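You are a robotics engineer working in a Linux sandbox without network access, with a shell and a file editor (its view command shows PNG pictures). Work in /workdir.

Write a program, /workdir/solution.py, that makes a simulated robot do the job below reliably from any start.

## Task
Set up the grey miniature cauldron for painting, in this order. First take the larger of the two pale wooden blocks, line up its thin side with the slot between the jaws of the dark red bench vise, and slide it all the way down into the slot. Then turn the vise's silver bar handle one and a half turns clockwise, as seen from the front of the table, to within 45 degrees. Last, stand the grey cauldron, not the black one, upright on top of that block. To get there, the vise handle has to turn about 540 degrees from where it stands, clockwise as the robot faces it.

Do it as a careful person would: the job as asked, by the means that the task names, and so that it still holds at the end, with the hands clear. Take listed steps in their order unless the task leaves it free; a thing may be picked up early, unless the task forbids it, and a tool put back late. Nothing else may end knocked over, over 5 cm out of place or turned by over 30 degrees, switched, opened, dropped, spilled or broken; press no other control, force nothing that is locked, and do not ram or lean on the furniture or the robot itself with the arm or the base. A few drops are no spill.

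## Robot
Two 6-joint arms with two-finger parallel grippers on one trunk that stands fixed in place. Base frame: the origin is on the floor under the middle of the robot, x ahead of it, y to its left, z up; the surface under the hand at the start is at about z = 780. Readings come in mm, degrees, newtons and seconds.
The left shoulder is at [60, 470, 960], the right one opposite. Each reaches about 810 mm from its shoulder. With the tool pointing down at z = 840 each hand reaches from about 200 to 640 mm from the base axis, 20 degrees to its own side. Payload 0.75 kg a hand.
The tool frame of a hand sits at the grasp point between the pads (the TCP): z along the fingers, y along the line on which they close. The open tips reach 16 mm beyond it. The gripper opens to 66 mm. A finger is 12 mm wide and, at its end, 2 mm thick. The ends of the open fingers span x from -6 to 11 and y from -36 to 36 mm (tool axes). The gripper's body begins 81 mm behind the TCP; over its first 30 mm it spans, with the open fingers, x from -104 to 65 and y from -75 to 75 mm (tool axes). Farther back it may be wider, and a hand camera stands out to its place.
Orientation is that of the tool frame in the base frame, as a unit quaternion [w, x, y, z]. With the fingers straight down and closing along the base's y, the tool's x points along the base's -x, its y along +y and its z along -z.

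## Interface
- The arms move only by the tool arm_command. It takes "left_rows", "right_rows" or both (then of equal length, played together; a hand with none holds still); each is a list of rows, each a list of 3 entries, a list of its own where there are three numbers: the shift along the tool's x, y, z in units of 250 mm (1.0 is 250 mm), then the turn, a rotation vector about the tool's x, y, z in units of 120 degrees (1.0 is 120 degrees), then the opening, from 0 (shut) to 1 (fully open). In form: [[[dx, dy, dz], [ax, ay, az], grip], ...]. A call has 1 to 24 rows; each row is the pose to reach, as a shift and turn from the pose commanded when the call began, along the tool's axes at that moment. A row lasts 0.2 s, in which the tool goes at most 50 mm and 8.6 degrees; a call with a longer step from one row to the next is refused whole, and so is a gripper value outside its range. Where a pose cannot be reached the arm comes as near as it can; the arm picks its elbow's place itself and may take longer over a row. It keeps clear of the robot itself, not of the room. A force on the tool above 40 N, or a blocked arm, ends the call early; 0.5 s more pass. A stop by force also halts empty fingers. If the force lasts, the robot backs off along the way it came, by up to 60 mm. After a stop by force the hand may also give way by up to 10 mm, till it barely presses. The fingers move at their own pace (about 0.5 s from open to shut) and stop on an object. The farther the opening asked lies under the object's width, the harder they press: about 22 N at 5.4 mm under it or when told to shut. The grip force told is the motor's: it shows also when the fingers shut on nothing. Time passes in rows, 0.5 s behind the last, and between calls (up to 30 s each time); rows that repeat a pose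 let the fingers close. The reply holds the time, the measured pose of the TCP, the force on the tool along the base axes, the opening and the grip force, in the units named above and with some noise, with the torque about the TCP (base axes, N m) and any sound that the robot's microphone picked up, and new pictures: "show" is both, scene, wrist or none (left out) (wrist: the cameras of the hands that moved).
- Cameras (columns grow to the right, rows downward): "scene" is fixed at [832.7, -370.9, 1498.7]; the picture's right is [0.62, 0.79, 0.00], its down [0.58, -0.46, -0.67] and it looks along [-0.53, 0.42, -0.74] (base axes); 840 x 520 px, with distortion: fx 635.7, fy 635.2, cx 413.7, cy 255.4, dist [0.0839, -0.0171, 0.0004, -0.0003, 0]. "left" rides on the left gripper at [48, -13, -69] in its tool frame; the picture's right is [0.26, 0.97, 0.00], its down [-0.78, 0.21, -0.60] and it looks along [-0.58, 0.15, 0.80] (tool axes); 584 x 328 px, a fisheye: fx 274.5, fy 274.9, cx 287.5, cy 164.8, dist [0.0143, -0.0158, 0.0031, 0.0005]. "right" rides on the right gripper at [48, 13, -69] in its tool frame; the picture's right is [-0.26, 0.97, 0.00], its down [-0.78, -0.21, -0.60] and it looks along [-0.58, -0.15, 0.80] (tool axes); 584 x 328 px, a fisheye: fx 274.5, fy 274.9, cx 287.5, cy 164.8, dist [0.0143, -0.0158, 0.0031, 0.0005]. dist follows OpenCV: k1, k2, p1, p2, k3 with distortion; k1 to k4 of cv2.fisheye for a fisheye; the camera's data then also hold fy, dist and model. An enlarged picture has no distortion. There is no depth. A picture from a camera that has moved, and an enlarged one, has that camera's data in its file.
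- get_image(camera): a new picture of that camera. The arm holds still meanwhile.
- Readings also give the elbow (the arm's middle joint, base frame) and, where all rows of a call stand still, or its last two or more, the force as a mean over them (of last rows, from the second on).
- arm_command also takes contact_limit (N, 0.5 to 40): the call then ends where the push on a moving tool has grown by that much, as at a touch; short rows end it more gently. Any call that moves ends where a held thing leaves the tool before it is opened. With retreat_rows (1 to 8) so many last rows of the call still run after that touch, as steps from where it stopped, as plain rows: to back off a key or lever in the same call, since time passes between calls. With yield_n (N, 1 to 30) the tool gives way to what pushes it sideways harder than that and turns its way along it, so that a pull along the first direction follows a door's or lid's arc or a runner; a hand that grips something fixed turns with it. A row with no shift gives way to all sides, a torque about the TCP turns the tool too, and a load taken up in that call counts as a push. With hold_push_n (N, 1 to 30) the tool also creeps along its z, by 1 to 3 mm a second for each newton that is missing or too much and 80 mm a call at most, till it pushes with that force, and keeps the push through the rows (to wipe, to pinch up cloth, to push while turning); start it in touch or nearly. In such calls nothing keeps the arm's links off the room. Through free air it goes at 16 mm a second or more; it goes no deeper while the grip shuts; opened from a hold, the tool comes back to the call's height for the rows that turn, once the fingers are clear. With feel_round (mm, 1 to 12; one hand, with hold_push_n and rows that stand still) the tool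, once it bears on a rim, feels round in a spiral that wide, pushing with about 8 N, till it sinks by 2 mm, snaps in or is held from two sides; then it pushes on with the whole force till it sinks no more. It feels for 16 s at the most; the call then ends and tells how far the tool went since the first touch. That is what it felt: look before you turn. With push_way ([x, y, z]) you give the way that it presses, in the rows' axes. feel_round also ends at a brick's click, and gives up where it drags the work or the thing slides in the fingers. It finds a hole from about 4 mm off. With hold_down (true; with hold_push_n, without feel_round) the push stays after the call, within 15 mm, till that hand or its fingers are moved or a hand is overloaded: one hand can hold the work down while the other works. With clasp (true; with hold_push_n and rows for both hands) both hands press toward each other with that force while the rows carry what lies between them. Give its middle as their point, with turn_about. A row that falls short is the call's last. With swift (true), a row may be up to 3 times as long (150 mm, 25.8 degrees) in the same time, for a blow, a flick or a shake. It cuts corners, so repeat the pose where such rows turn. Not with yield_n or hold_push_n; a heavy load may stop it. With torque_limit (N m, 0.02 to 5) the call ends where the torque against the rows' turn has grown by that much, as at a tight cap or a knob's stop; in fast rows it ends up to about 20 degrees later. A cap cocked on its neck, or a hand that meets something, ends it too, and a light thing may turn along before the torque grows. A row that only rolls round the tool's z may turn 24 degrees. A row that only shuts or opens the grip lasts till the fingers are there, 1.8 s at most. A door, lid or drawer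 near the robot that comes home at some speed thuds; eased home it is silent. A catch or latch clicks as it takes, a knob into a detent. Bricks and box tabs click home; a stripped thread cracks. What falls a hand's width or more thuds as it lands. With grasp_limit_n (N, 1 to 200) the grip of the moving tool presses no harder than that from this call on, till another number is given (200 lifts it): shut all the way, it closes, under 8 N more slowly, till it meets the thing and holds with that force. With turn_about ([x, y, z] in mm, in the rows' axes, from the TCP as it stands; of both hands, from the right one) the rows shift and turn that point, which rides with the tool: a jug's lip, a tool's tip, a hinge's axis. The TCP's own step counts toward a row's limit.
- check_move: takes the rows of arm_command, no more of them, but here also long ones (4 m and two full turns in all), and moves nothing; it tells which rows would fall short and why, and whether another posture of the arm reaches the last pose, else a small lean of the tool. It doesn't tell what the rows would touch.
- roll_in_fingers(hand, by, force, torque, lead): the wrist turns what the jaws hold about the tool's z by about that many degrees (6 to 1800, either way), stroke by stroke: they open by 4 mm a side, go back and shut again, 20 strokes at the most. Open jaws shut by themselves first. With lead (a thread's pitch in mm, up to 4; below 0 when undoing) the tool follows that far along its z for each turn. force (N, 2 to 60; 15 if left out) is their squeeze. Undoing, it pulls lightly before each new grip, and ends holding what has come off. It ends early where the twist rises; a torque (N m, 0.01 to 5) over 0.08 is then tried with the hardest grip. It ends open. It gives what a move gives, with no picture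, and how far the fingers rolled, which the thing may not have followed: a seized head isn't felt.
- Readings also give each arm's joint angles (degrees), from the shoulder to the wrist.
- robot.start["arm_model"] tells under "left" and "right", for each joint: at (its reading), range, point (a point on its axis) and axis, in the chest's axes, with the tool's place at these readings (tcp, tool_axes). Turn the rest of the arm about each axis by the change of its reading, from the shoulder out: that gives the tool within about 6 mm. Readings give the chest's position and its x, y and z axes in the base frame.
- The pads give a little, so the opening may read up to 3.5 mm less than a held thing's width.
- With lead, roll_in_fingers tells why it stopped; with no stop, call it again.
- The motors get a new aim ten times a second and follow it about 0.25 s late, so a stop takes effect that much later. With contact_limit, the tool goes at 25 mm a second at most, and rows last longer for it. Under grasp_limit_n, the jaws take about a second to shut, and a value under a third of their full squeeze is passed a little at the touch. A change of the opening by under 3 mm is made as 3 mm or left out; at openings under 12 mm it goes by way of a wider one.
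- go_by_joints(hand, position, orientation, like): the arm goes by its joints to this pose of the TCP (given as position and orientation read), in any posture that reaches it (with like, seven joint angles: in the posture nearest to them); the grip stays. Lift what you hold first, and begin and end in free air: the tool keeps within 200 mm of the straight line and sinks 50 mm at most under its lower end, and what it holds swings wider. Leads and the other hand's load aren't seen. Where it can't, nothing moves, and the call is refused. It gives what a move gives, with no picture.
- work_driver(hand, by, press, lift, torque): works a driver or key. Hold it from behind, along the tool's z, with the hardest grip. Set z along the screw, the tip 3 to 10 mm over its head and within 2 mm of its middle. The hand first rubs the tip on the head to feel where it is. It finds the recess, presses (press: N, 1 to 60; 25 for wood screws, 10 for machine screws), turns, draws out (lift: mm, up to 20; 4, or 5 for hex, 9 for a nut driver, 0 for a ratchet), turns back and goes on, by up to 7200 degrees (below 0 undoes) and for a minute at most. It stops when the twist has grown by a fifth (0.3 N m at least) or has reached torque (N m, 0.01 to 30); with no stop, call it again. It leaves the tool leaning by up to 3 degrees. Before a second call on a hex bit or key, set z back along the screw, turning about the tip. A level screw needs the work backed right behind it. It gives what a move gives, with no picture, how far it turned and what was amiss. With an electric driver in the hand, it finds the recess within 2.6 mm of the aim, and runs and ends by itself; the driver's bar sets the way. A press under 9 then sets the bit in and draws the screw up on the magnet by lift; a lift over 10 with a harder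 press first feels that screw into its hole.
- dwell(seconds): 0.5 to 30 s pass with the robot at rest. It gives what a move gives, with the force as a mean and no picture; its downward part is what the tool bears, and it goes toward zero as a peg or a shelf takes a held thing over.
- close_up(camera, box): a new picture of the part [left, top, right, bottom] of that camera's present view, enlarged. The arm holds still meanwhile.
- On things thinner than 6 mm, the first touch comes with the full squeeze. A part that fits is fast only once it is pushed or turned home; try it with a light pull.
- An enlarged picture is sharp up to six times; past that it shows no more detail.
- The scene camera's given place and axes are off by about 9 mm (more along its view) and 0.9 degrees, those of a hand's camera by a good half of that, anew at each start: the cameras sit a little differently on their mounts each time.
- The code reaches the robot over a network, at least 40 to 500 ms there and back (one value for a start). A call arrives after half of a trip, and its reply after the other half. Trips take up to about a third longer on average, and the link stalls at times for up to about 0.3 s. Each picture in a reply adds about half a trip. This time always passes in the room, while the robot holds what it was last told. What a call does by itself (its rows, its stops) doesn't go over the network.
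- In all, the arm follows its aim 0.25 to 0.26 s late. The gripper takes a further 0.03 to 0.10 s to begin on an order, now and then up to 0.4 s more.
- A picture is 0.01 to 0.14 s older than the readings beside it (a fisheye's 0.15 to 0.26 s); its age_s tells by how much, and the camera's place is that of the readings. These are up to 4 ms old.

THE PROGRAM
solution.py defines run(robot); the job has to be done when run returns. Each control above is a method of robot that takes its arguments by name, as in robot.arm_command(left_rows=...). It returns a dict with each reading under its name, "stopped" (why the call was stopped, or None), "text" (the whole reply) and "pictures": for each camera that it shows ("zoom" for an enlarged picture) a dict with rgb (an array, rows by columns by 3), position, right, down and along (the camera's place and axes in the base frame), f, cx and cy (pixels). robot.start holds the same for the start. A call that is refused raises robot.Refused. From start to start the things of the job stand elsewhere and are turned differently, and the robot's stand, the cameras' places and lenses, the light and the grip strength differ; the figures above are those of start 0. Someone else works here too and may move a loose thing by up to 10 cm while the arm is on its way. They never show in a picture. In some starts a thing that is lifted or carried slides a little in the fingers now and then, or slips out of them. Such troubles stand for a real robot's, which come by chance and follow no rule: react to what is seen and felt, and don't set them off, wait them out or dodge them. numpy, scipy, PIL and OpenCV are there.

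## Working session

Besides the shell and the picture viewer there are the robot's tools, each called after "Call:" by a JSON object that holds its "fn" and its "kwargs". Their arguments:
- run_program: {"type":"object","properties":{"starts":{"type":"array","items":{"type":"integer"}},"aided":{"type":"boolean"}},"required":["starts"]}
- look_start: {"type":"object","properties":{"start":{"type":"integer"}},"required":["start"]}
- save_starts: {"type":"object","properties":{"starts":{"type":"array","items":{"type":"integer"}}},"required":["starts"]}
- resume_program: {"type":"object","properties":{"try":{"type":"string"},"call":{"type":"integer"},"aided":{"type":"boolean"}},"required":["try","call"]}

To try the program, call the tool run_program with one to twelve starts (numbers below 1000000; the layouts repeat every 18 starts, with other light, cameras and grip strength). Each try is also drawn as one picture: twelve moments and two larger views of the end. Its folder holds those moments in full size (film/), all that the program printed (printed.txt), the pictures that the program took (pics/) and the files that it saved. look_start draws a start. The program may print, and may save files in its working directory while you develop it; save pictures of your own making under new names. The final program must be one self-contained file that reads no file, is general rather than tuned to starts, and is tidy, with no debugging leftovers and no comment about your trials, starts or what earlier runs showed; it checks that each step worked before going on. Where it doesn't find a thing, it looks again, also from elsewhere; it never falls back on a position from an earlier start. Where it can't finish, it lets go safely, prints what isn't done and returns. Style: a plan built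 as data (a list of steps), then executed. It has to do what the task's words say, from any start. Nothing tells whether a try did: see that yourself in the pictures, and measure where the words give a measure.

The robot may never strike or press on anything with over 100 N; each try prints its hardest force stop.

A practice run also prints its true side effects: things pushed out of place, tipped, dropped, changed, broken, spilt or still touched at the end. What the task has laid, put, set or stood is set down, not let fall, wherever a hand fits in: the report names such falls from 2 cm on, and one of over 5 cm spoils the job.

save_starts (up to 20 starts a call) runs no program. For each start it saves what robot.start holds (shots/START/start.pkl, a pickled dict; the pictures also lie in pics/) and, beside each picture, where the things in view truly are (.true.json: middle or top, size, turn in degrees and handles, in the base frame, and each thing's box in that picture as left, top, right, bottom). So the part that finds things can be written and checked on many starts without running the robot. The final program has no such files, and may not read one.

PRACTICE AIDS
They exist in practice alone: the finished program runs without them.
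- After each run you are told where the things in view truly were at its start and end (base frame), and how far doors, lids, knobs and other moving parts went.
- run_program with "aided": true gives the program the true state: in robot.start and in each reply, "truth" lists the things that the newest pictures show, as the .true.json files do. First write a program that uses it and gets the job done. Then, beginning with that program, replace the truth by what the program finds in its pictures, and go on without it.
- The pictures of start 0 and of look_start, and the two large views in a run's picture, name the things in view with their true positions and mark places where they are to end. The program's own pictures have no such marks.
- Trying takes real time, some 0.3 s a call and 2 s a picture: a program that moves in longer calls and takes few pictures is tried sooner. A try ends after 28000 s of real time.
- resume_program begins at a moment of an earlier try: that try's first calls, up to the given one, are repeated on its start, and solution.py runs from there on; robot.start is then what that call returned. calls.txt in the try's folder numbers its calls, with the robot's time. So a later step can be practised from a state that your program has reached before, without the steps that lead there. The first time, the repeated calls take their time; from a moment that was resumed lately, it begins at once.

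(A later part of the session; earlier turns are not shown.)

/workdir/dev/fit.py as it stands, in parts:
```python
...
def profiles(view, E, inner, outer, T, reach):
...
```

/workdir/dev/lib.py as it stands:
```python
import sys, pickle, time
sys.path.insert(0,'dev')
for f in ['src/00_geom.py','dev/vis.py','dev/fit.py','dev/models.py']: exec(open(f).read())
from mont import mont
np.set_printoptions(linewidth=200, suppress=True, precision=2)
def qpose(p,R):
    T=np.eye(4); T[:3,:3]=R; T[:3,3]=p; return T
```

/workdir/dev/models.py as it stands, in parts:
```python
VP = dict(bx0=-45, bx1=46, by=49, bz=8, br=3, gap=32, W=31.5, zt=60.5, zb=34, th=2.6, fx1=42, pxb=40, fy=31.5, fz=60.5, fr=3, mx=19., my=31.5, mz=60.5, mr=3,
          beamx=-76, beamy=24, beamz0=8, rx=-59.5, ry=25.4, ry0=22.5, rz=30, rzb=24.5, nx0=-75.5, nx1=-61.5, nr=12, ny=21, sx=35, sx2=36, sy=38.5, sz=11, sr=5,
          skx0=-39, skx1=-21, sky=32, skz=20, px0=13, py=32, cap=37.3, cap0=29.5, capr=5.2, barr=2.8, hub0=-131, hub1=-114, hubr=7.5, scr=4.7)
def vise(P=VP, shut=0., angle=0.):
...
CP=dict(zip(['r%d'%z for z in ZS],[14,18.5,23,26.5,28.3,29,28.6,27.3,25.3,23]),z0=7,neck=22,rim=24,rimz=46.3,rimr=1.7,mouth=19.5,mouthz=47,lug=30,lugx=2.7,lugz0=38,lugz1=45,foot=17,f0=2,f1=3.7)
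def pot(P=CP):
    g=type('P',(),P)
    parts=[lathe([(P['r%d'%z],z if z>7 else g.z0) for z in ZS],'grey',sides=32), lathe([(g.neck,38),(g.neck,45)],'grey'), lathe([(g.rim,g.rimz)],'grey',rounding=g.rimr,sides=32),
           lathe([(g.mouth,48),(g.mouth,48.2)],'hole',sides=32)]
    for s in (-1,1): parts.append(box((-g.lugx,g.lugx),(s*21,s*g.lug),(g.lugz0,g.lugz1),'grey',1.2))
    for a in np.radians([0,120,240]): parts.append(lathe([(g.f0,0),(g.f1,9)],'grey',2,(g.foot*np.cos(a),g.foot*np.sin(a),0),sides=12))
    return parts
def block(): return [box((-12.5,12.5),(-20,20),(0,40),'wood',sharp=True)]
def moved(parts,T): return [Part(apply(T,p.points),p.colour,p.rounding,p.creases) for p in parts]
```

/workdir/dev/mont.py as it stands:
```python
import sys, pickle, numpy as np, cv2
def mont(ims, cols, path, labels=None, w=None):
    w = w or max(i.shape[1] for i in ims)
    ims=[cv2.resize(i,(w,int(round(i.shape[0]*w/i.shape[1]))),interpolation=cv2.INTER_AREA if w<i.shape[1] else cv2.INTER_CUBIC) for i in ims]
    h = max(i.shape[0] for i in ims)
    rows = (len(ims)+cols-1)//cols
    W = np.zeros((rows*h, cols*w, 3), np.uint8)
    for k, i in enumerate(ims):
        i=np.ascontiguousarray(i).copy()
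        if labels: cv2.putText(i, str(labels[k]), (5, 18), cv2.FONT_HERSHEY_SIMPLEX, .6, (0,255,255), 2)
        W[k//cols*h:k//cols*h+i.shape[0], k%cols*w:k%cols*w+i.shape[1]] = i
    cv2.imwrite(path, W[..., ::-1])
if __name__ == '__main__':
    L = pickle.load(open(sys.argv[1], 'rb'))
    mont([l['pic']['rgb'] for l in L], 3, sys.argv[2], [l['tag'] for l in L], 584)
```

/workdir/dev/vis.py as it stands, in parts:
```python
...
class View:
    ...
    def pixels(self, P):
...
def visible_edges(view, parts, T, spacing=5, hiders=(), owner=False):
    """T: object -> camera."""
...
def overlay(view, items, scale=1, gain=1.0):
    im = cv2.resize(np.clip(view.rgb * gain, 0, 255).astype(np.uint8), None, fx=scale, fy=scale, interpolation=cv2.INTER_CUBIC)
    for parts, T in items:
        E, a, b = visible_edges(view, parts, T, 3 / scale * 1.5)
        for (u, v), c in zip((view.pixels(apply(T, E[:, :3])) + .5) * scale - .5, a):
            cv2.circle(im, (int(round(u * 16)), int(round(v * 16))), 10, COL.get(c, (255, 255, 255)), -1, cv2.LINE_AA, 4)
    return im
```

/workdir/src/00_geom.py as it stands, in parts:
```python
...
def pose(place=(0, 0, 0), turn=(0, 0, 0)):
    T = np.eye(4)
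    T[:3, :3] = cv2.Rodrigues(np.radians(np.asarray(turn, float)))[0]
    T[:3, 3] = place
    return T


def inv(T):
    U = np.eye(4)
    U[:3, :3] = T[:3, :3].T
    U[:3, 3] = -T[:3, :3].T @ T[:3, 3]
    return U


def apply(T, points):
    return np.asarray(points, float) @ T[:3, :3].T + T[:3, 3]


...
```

View /workdir/pics/a.png

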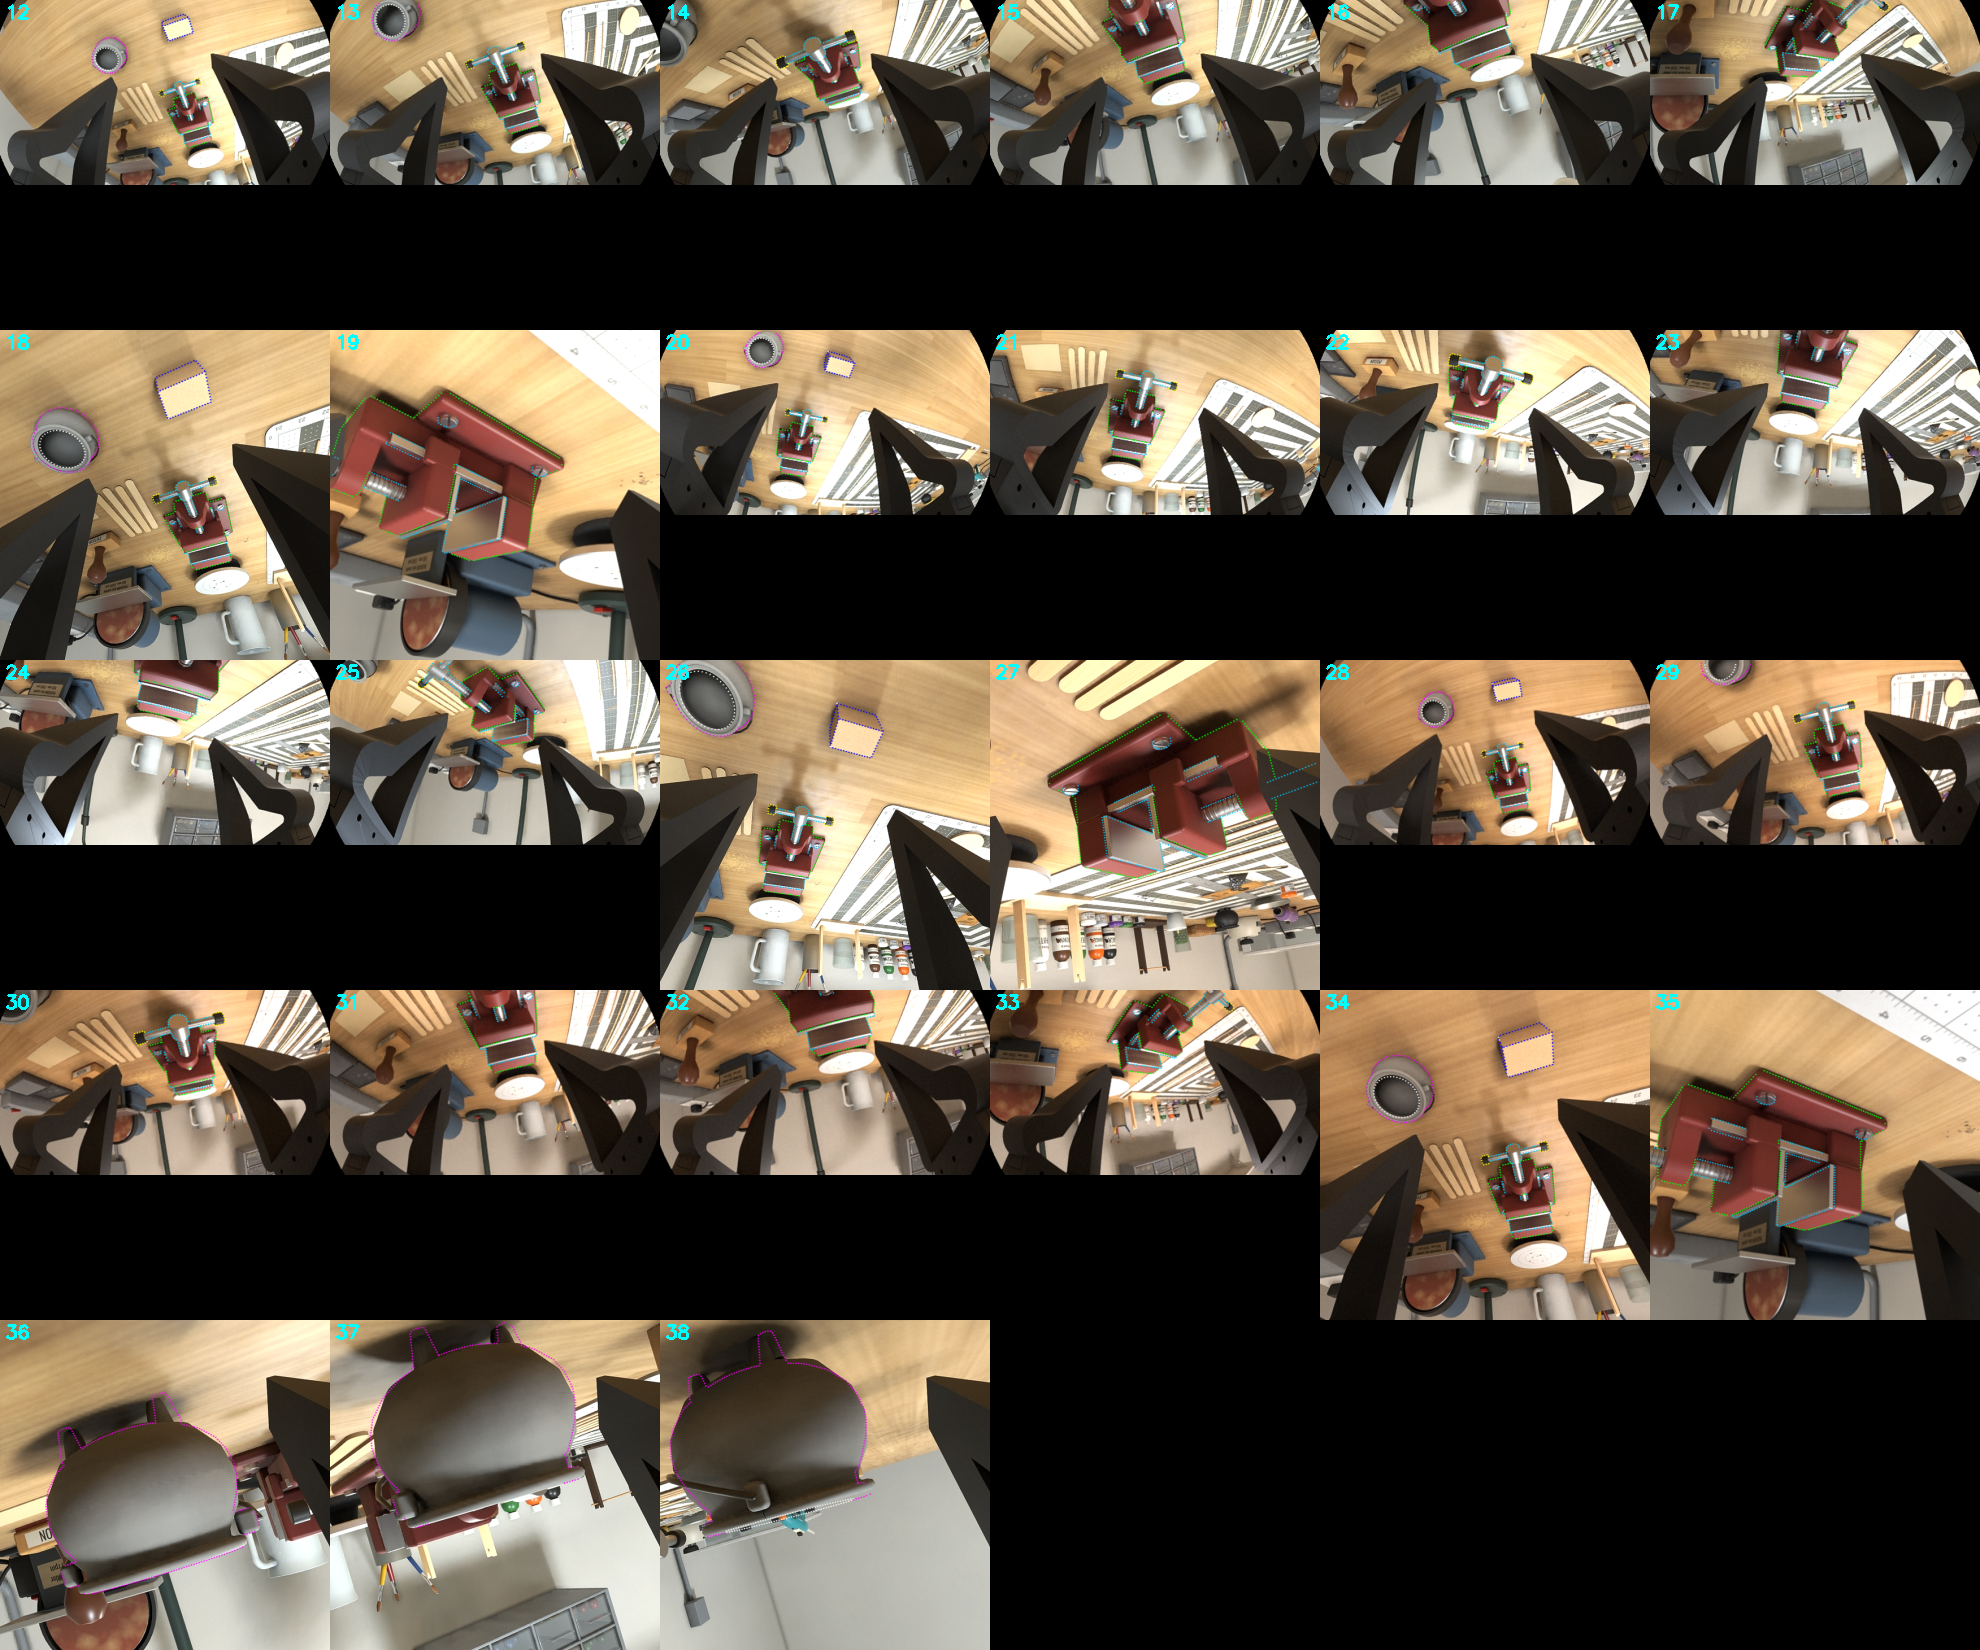

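```bash
cd /workdir && cat > dev/t5.py <<'EOF'
exec(open('dev/lib.py').read())
def scene(P,Q,which):
    out=[]
    if 'v' in which: out+=vise(P)
    if 'p' in which: out+=moved(pot(Q),pose([-221,-90,0]))
    if 'b' in which: out+=moved(block(),pose([-221,30,0]))
    return out
D=pickle.load(open('dev/views.pkl','rb'))
V=[View(d[0]) for d in D]; Ts=[d[3] for d in D]
keys=list(VP)+list(CP); P=dict(VP,**CP); P0=dict(P)
nk=len(keys); nv=len(V)
for it,reach in enumerate([2.5,2.5,2,2,1.5,1.2,1,1]):
    sc={w:scene(P,P,w) for w in ('v','p','vpb')}
    dsc={w:[scene(dict(P,**{k:P[k]+.02}),dict(P,**{k:P[k]+.02}),w) for k in keys] for w in sc}
    H=np.zeros((nk+6*nv,)*2); b=np.zeros(nk+6*nv); qs=[]
    for i,(v,d) in enumerate(zip(V,D)):
        parts=sc[d[1]]; T=Ts[i]
        E,inner,outer,own=visible_edges(v,parts,T,4,owner=True)
        ppm=v.f/np.linalg.norm(apply(T,E[:,:3]),axis=1)
        r=max(3,reach*np.median(ppm))
        uv,n,where,score=profiles(v,E,inner,outer,T,r)
        width=r/2.5
        gain=score/(1+(where/width)**2)**2; k=gain.argmax(1); rows=np.arange(len(E))
        w=gain[rows,k]; e=where[rows,k]; qs.append(w.mean())
        w=w/ (0.5+0.12*np.median(ppm))**2
        J=np.zeros((len(E),nk+6*nv))
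        J[:,nk+6*i:nk+6*i+6]=np.column_stack([((v.pixels(apply(T@pose(x[:3],x[3:]),E[:,:3]))-uv)*n).sum(1)/.01 for x in np.eye(6)*.01])
        ppm=((v.pixels(apply(T,E[:,:3]+.01*E[:,6:9]))-uv)*n).sum(1)/.01
        for j in range(nk):
            for o in np.unique(own):
                a,c=parts[o],dsc[d[1]][j][o]
                if a.rounding==c.rounding and np.array_equal(a.points,c.points): continue
                m=own==o; N=E[m,6:9]
                J[m,j]=((c.points@N.T).max(0)+c.rounding-(a.points@N.T).max(0)-a.rounding)/.02*ppm[m]
        H+=J.T@(J*w[:,None]); b+=J.T@(w*e)
        H[nk+6*i:nk+6*i+6,nk+6*i:nk+6*i+6]+=np.eye(6)*.01
    for j,k in enumerate(keys):
        s=.02 if k=='r24' else 1.0
        H[j,j]+=1/s**2; b[j]+=(P0[k]-P[k])/s**2
    x=np.linalg.solve(H,b)
    for j,k in enumerate(keys): P[k]+=x[j]
    for i in range(nv): Ts[i]=Ts[i]@pose(x[nk+6*i:nk+6*i+3],x[nk+6*i+3:nk+6*i+6])
    print(it,np.mean(qs))
sd=np.sqrt(np.diag(np.linalg.inv(H)))
print({k:(round(float(P[k]),1),round(float(sd[j]),1)) for j,k in enumerate(keys)})
pickle.dump(P,open('dev/P.pkl','wb'))
pickle.dump([(d[0],d[1],d[2],T) for d,T in zip(D,Ts)],open('dev/views2.pkl','wb'))
mont([overlay(V[i],[(scene(P,P,D[i][1]),Ts[i])],1,1.5)[::-1,::-1] for i in (19,27,18,36,37,38)],3,'pics/a.png')
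EOF
time python3 dev/t5.py
```

```text
0 0.5025670530582337
1 0.5672243135275234
2 0.5651165651363763
3 0.5726677184964254
4 0.5616043459244852
5 0.5528198349465591
6 0.5338638124715671
7 0.5346638948646758
{'bx0': (-45.7, 0.0), 'bx1': (48.5, 0.1), 'by': (49.6, 0.1), 'bz': (7.6, 0.1), 'br': (1.9, 0.1), 'gap': (32.2, 0.0), 'W': (31.8, 0.0), 'zt': (61.6, 0.0), 'zb': (33.7, 0.1), 'th': (2.6, 0.0), 'fx1': (43.2, 0.0), 'pxb': (44.1, 0.1), 'fy': (31.0, 0.1), 'fz': (61.0, 0.1), 'fr': (1.2, 0.2), 'mx': (18.2, 0.0), 'my': (31.3, 0.0), 'mz': (60.8, 0.1), 'mr': (0.3, 0.1), 'beamx': (-75.7, 0.0), 'beamy': (23.7, 0.0), 'beamz0': (8.0, 0.1), 'rx': (-58.8, 0.0), 'ry': (25.8, 0.0), 'ry0': (23.2, 0.0), 'rz': (29.4, 0.0), 'rzb': (24.6, 0.0), 'nx0': (-75.8, 0.0), 'nx1': (-61.1, 0.0), 'nr': (12.9, 0.0), 'ny': (17.6, 0.1), 'sx': (34.1, 0.0), 'sx2': (36.8, 0.1), 'sy': (39.0, 0.0), 'sz': (11.3, 0.1), 'sr': (4.7, 0.0), 'skx0': (-39.1, 0.1), 'skx1': (-19.2, 0.2), 'sky': (32.1, 0.1), 'skz': (20.0, 1.0), 'px0': (13.3, 0.7), 'py': (31.5, 0.2), 'cap': (37.7, 0.0), 'cap0': (30.3, 0.0), 'capr': (5.1, 0.0), 'barr': (3.0, 0.0), 'hub0': (-130.9, 0.0), 'hub1': (-113.2, 0.0), 'hubr': (7.9, 0.0), 'scr': (5.2, 0.0), 'r7': (13.4, 0.2), 'r9': (20.8, 0.1), 'r12': (23.1, 0.1), 'r16': (26.1, 0.1), 'r20': (28.0, 0.0), 'r24': (29.0, 0.0), 'r28': (29.2, 0.0), 'r32': (27.3, 1.0), 'r36': (26.8, 0.0), 'r40': (24.2, 0.1), 'z0': (5.9, 0.1), 'neck': (22.6, 0.1), 'rim': (24.9, 0.1), 'rimz': (46.4, 0.1), 'rimr': (1.6, 0.1), 'mouth': (19.6, 0.0), 'mouthz': (47.0, 1.0), 'lug': (30.8, 0.1), 'lugx': (2.5, 0.1), 'lugz0': (38.1, 0.1), 'lugz1': (45.2, 0.1), 'foot': (15.6, 0.1), 'f0': (1.8, 0.2), 'f1': (3.8, 0.2)}
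real	0m45.092s
user	1m0.390s
sys	0m1.453s
```

View /workdir/pics/a.png

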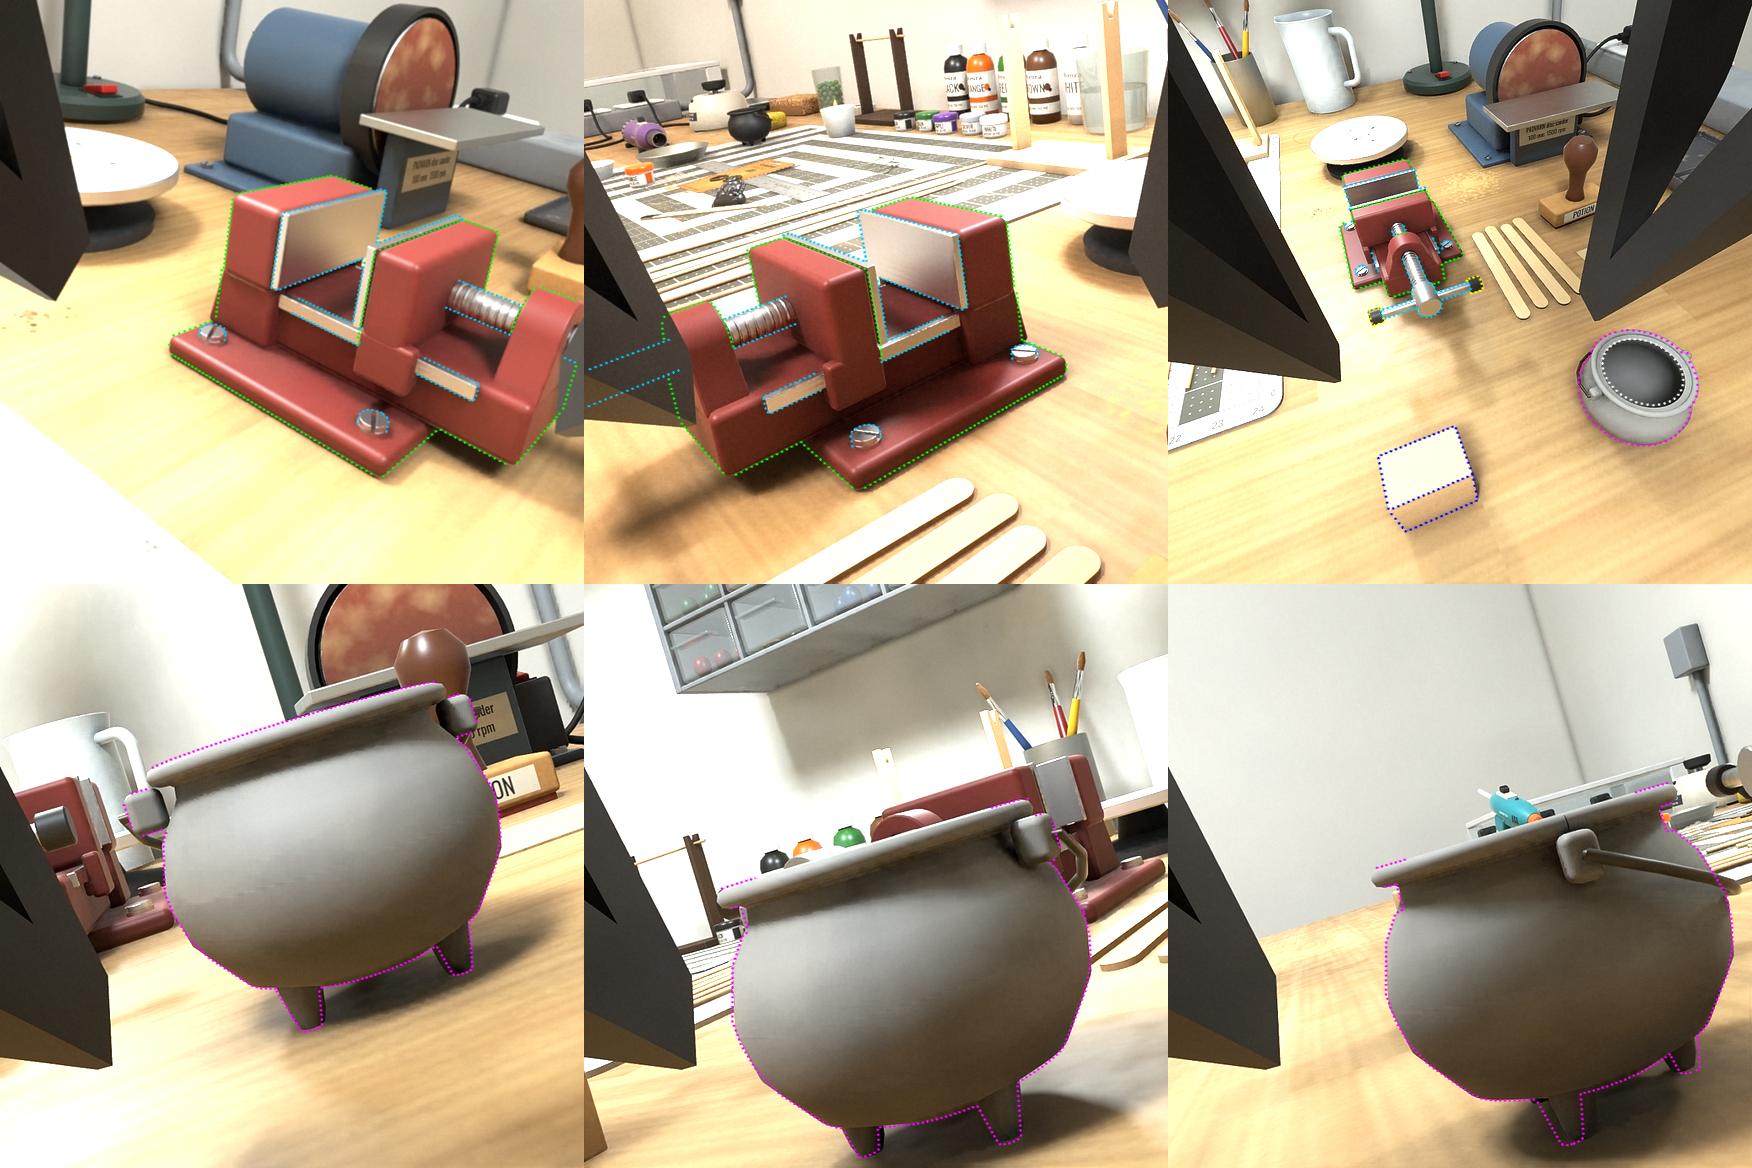

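```bash
cd /workdir; ls; ls dev src runs; wc -l dev/*.py src/*.py; cat src/00_geom.py dev/base.py dev/kin.py
```

```text
dev
pics
runs
shots
solution.py
src
start0
dev:
P.pkl
Ts.pkl
ba.py
base.py
e1.py
e2.py
e3.py
e4.py
fit.py
kin.py
lib.py
models.py
mont.py
t1.py
t2.py
t3.py
t4.py
t5.py
views.pkl
views2.pkl
vis.py

runs:
002_start0
002_start14
002_start7
003_start0
004_start0
005_start0
005_start3
006_start0
006_start12
006_start2

src:
00_geom.py
   34 dev/ba.py
   52 dev/base.py
   23 dev/e1.py
   20 dev/e2.py
   21 dev/e3.py
   35 dev/e4.py
  102 dev/fit.py
   37 dev/kin.py
    7 dev/lib.py
   41 dev/models.py
   15 dev/mont.py
    8 dev/t1.py
    8 dev/t2.py
   13 dev/t3.py
   29 dev/t4.py
   48 dev/t5.py
  113 dev/vis.py
   63 src/00_geom.py
  669 total
import itertools
import math

import cv2
import numpy as np
from scipy.spatial import ConvexHull
from scipy.spatial.transform import Rotation


# ---------------------------------------------------------------- poses (4 x 4, mm and degrees)

def pose(place=(0, 0, 0), turn=(0, 0, 0)):
    T = np.eye(4)
    T[:3, :3] = cv2.Rodrigues(np.radians(np.asarray(turn, float)))[0]
    T[:3, 3] = place
    return T


def inv(T):
    U = np.eye(4)
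    U[:3, :3] = T[:3, :3].T
    U[:3, 3] = -T[:3, :3].T @ T[:3, 3]
    return U


def apply(T, points):
    return np.asarray(points, float) @ T[:3, :3].T + T[:3, 3]


def turn_of(T):
    return np.degrees(Rotation.from_matrix(T[:3, :3]).as_rotvec())


def yaw_of(T):
    return math.degrees(math.atan2(T[1, 0] - T[0, 1], T[0, 0] + T[1, 1]))


def tilt_of(T):
    return math.degrees(math.acos(np.clip(T[2, 2], -1, 1)))


def wrap(angle, period=360.0):
    return (angle + period / 2) % period - period / 2


def unit(v):
    return v / np.maximum(np.linalg.norm(v, axis=-1, keepdims=True), 1e-9)


def shifted(T, shift):
    return pose(shift) @ T


def blend(A, B, share):
    T = A @ pose(turn=turn_of(inv(A) @ B) * share)
    T[:3, 3] = A[:3, 3] + (B[:3, 3] - A[:3, 3]) * share
    return T


def aimed(place, lean=0.0, heading=0.0):
    """Tool pose: fingers down, leaned forward by `lean`, then swung to `heading` about the vertical."""
    return pose(place, (0, 0, heading)) @ pose(turn=(0, 180 - lean, 0))

import numpy as np, cv2, pickle, math
from scipy.spatial.transform import Rotation as Rot

def rotv(v): return Rot.from_rotvec(np.radians(np.asarray(v, float))).as_matrix()
def vrot(R): return np.degrees(Rot.from_matrix(R).as_rotvec())
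DOWN = np.diag([-1., 1., -1.])
def tool(tilt=0., az=0., roll=0.):
    return rotv([0, 0, az]) @ rotv([0, -tilt, 0]) @ DOWN @ rotv([0, 0, roll])
def qmat(q): return Rot.from_quat([q[1], q[2], q[3], q[0]]).as_matrix()

class Arm:
    def __init__(s, robot, side):
        s.robot, s.side = robot, side
        s.take(robot.start)
        s.cp, s.cR = s.p.copy(), s.R.copy()
        s.grip = 1.0
        s.log = []
    def take(s, r):
        s.r = r
        s.p = np.array(r[s.side + '_position'], float)
        s.R = qmat(r[s.side + '_orientation'])
        s.f = np.array(r[s.side + '_ft_force'], float)
        s.gap = r[s.side + '_finger_gap']
        s.q = np.array(r[s.side + '_joint angles'], float)
    def move(s, p=None, R=None, grip=None, step=35., turn=7., hold=0, verbose=True, **kw):
        p = s.cp if p is None else np.asarray(p, float)
        R = s.cR if R is None else R
        if grip is not None: s.grip = grip
        p0, R0 = s.cp, s.cR
        w = vrot(R0.T @ R)
        n = max(1, int(math.ceil(max(np.linalg.norm(p - p0) / step, np.linalg.norm(w) / turn))))
        poses = [(p0 + (p - p0) * k / n, R0 @ rotv(w * k / n)) for k in range(1, n + 1)] + [(p, R)] * hold
        for i in range(0, len(poses), 24):
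            part = poses[i:i + 24]
            rows = [[(s.cR.T @ (a - s.cp) / 250).tolist(), (vrot(s.cR.T @ B) / 120).tolist(), float(s.grip)] for a, B in part]
            r = s.robot.arm_command(**{s.side + '_rows': rows}, **kw)
            s.take(r)
            s.cp, s.cR = part[-1]
            if r['stopped']:
                print('STOPPED', r['stopped'], r['text'])
                s.cp, s.cR = s.p.copy(), s.R.copy()
                break
        if verbose:
            print(s.side, 't', r['clock'], 'cmd', np.round(p, 1), 'err', np.round(s.p - p, 1), 'rot', np.round(vrot(s.R @ R.T), 1), 'f', s.f, 'q', s.q, 'gap', s.gap)
        return r
    def shot(s, tag, box=None):
        if box is None:
            r = s.robot.get_image(camera=s.side); pic = r['pictures'][s.side]
        else:
            r = s.robot.close_up(camera=s.side, box=box); pic = r['pictures']['zoom']
        s.log.append(dict(tag=tag, pic=pic, p=s.p, R=s.R, q=s.q, gap=s.gap))
        return r
class Chain:
    """Kinematics of one arm, from the robot's own arm model."""
    def __init__(s, start, side):
        m = start['arm_model'][side]
        use = [i for i, (lo, hi) in enumerate(m['range']) if hi > lo]
        s.use = use
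        chest = np.array(start['chest position'], float)
        chest = np.array([0, 0, 960.])
        s.at = np.array(m['at'])[use]
        s.range = np.array(m['range'])[use]
        s.points = np.array(m['point'])[use] + chest
        s.axes = np.array(m['axis'])[use]
        s.axes /= np.linalg.norm(s.axes, axis=1)[:, None]
        s.tcp = np.array(m['tcp']) + chest
        s.R0 = Rot.from_matrix(np.array(m['tool_axes']).T).as_matrix()
    def fk(s, q, jac=False):
        R, t = np.eye(3), np.zeros(3)
        ax, pt = [], []
        for a, c, d in zip(s.axes, s.points, q - s.at):
            ax.append(R @ a); pt.append(R @ c + t)
            Q = cv2.Rodrigues(a * math.radians(d))[0]
            t = t + R @ (c - Q @ c); R = R @ Q
        p = R @ s.tcp + t
        if not jac: return p, R @ s.R0
        ax = np.array(ax)
        return p, R @ s.R0, np.vstack([np.radians(np.cross(ax, p - np.array(pt))).T, ax.T])
    def ik(s, p, R, q):
        q = np.array(q, float)
        for _ in range(60):
            a, B, J = s.fk(q, True)
            e = np.r_[p - a, vrot(R @ B.T)]
            if np.abs(e).max() < 1e-3: return q
            W = np.array([1, 1, 1, 4, 4, 4.])
            J = J * W[:, None]
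            d = np.linalg.solve(J.T @ J + 1e-3 * np.eye(6), J.T @ (e * W))
            q += d * min(1, 15 / np.abs(d).max())
        return None
```

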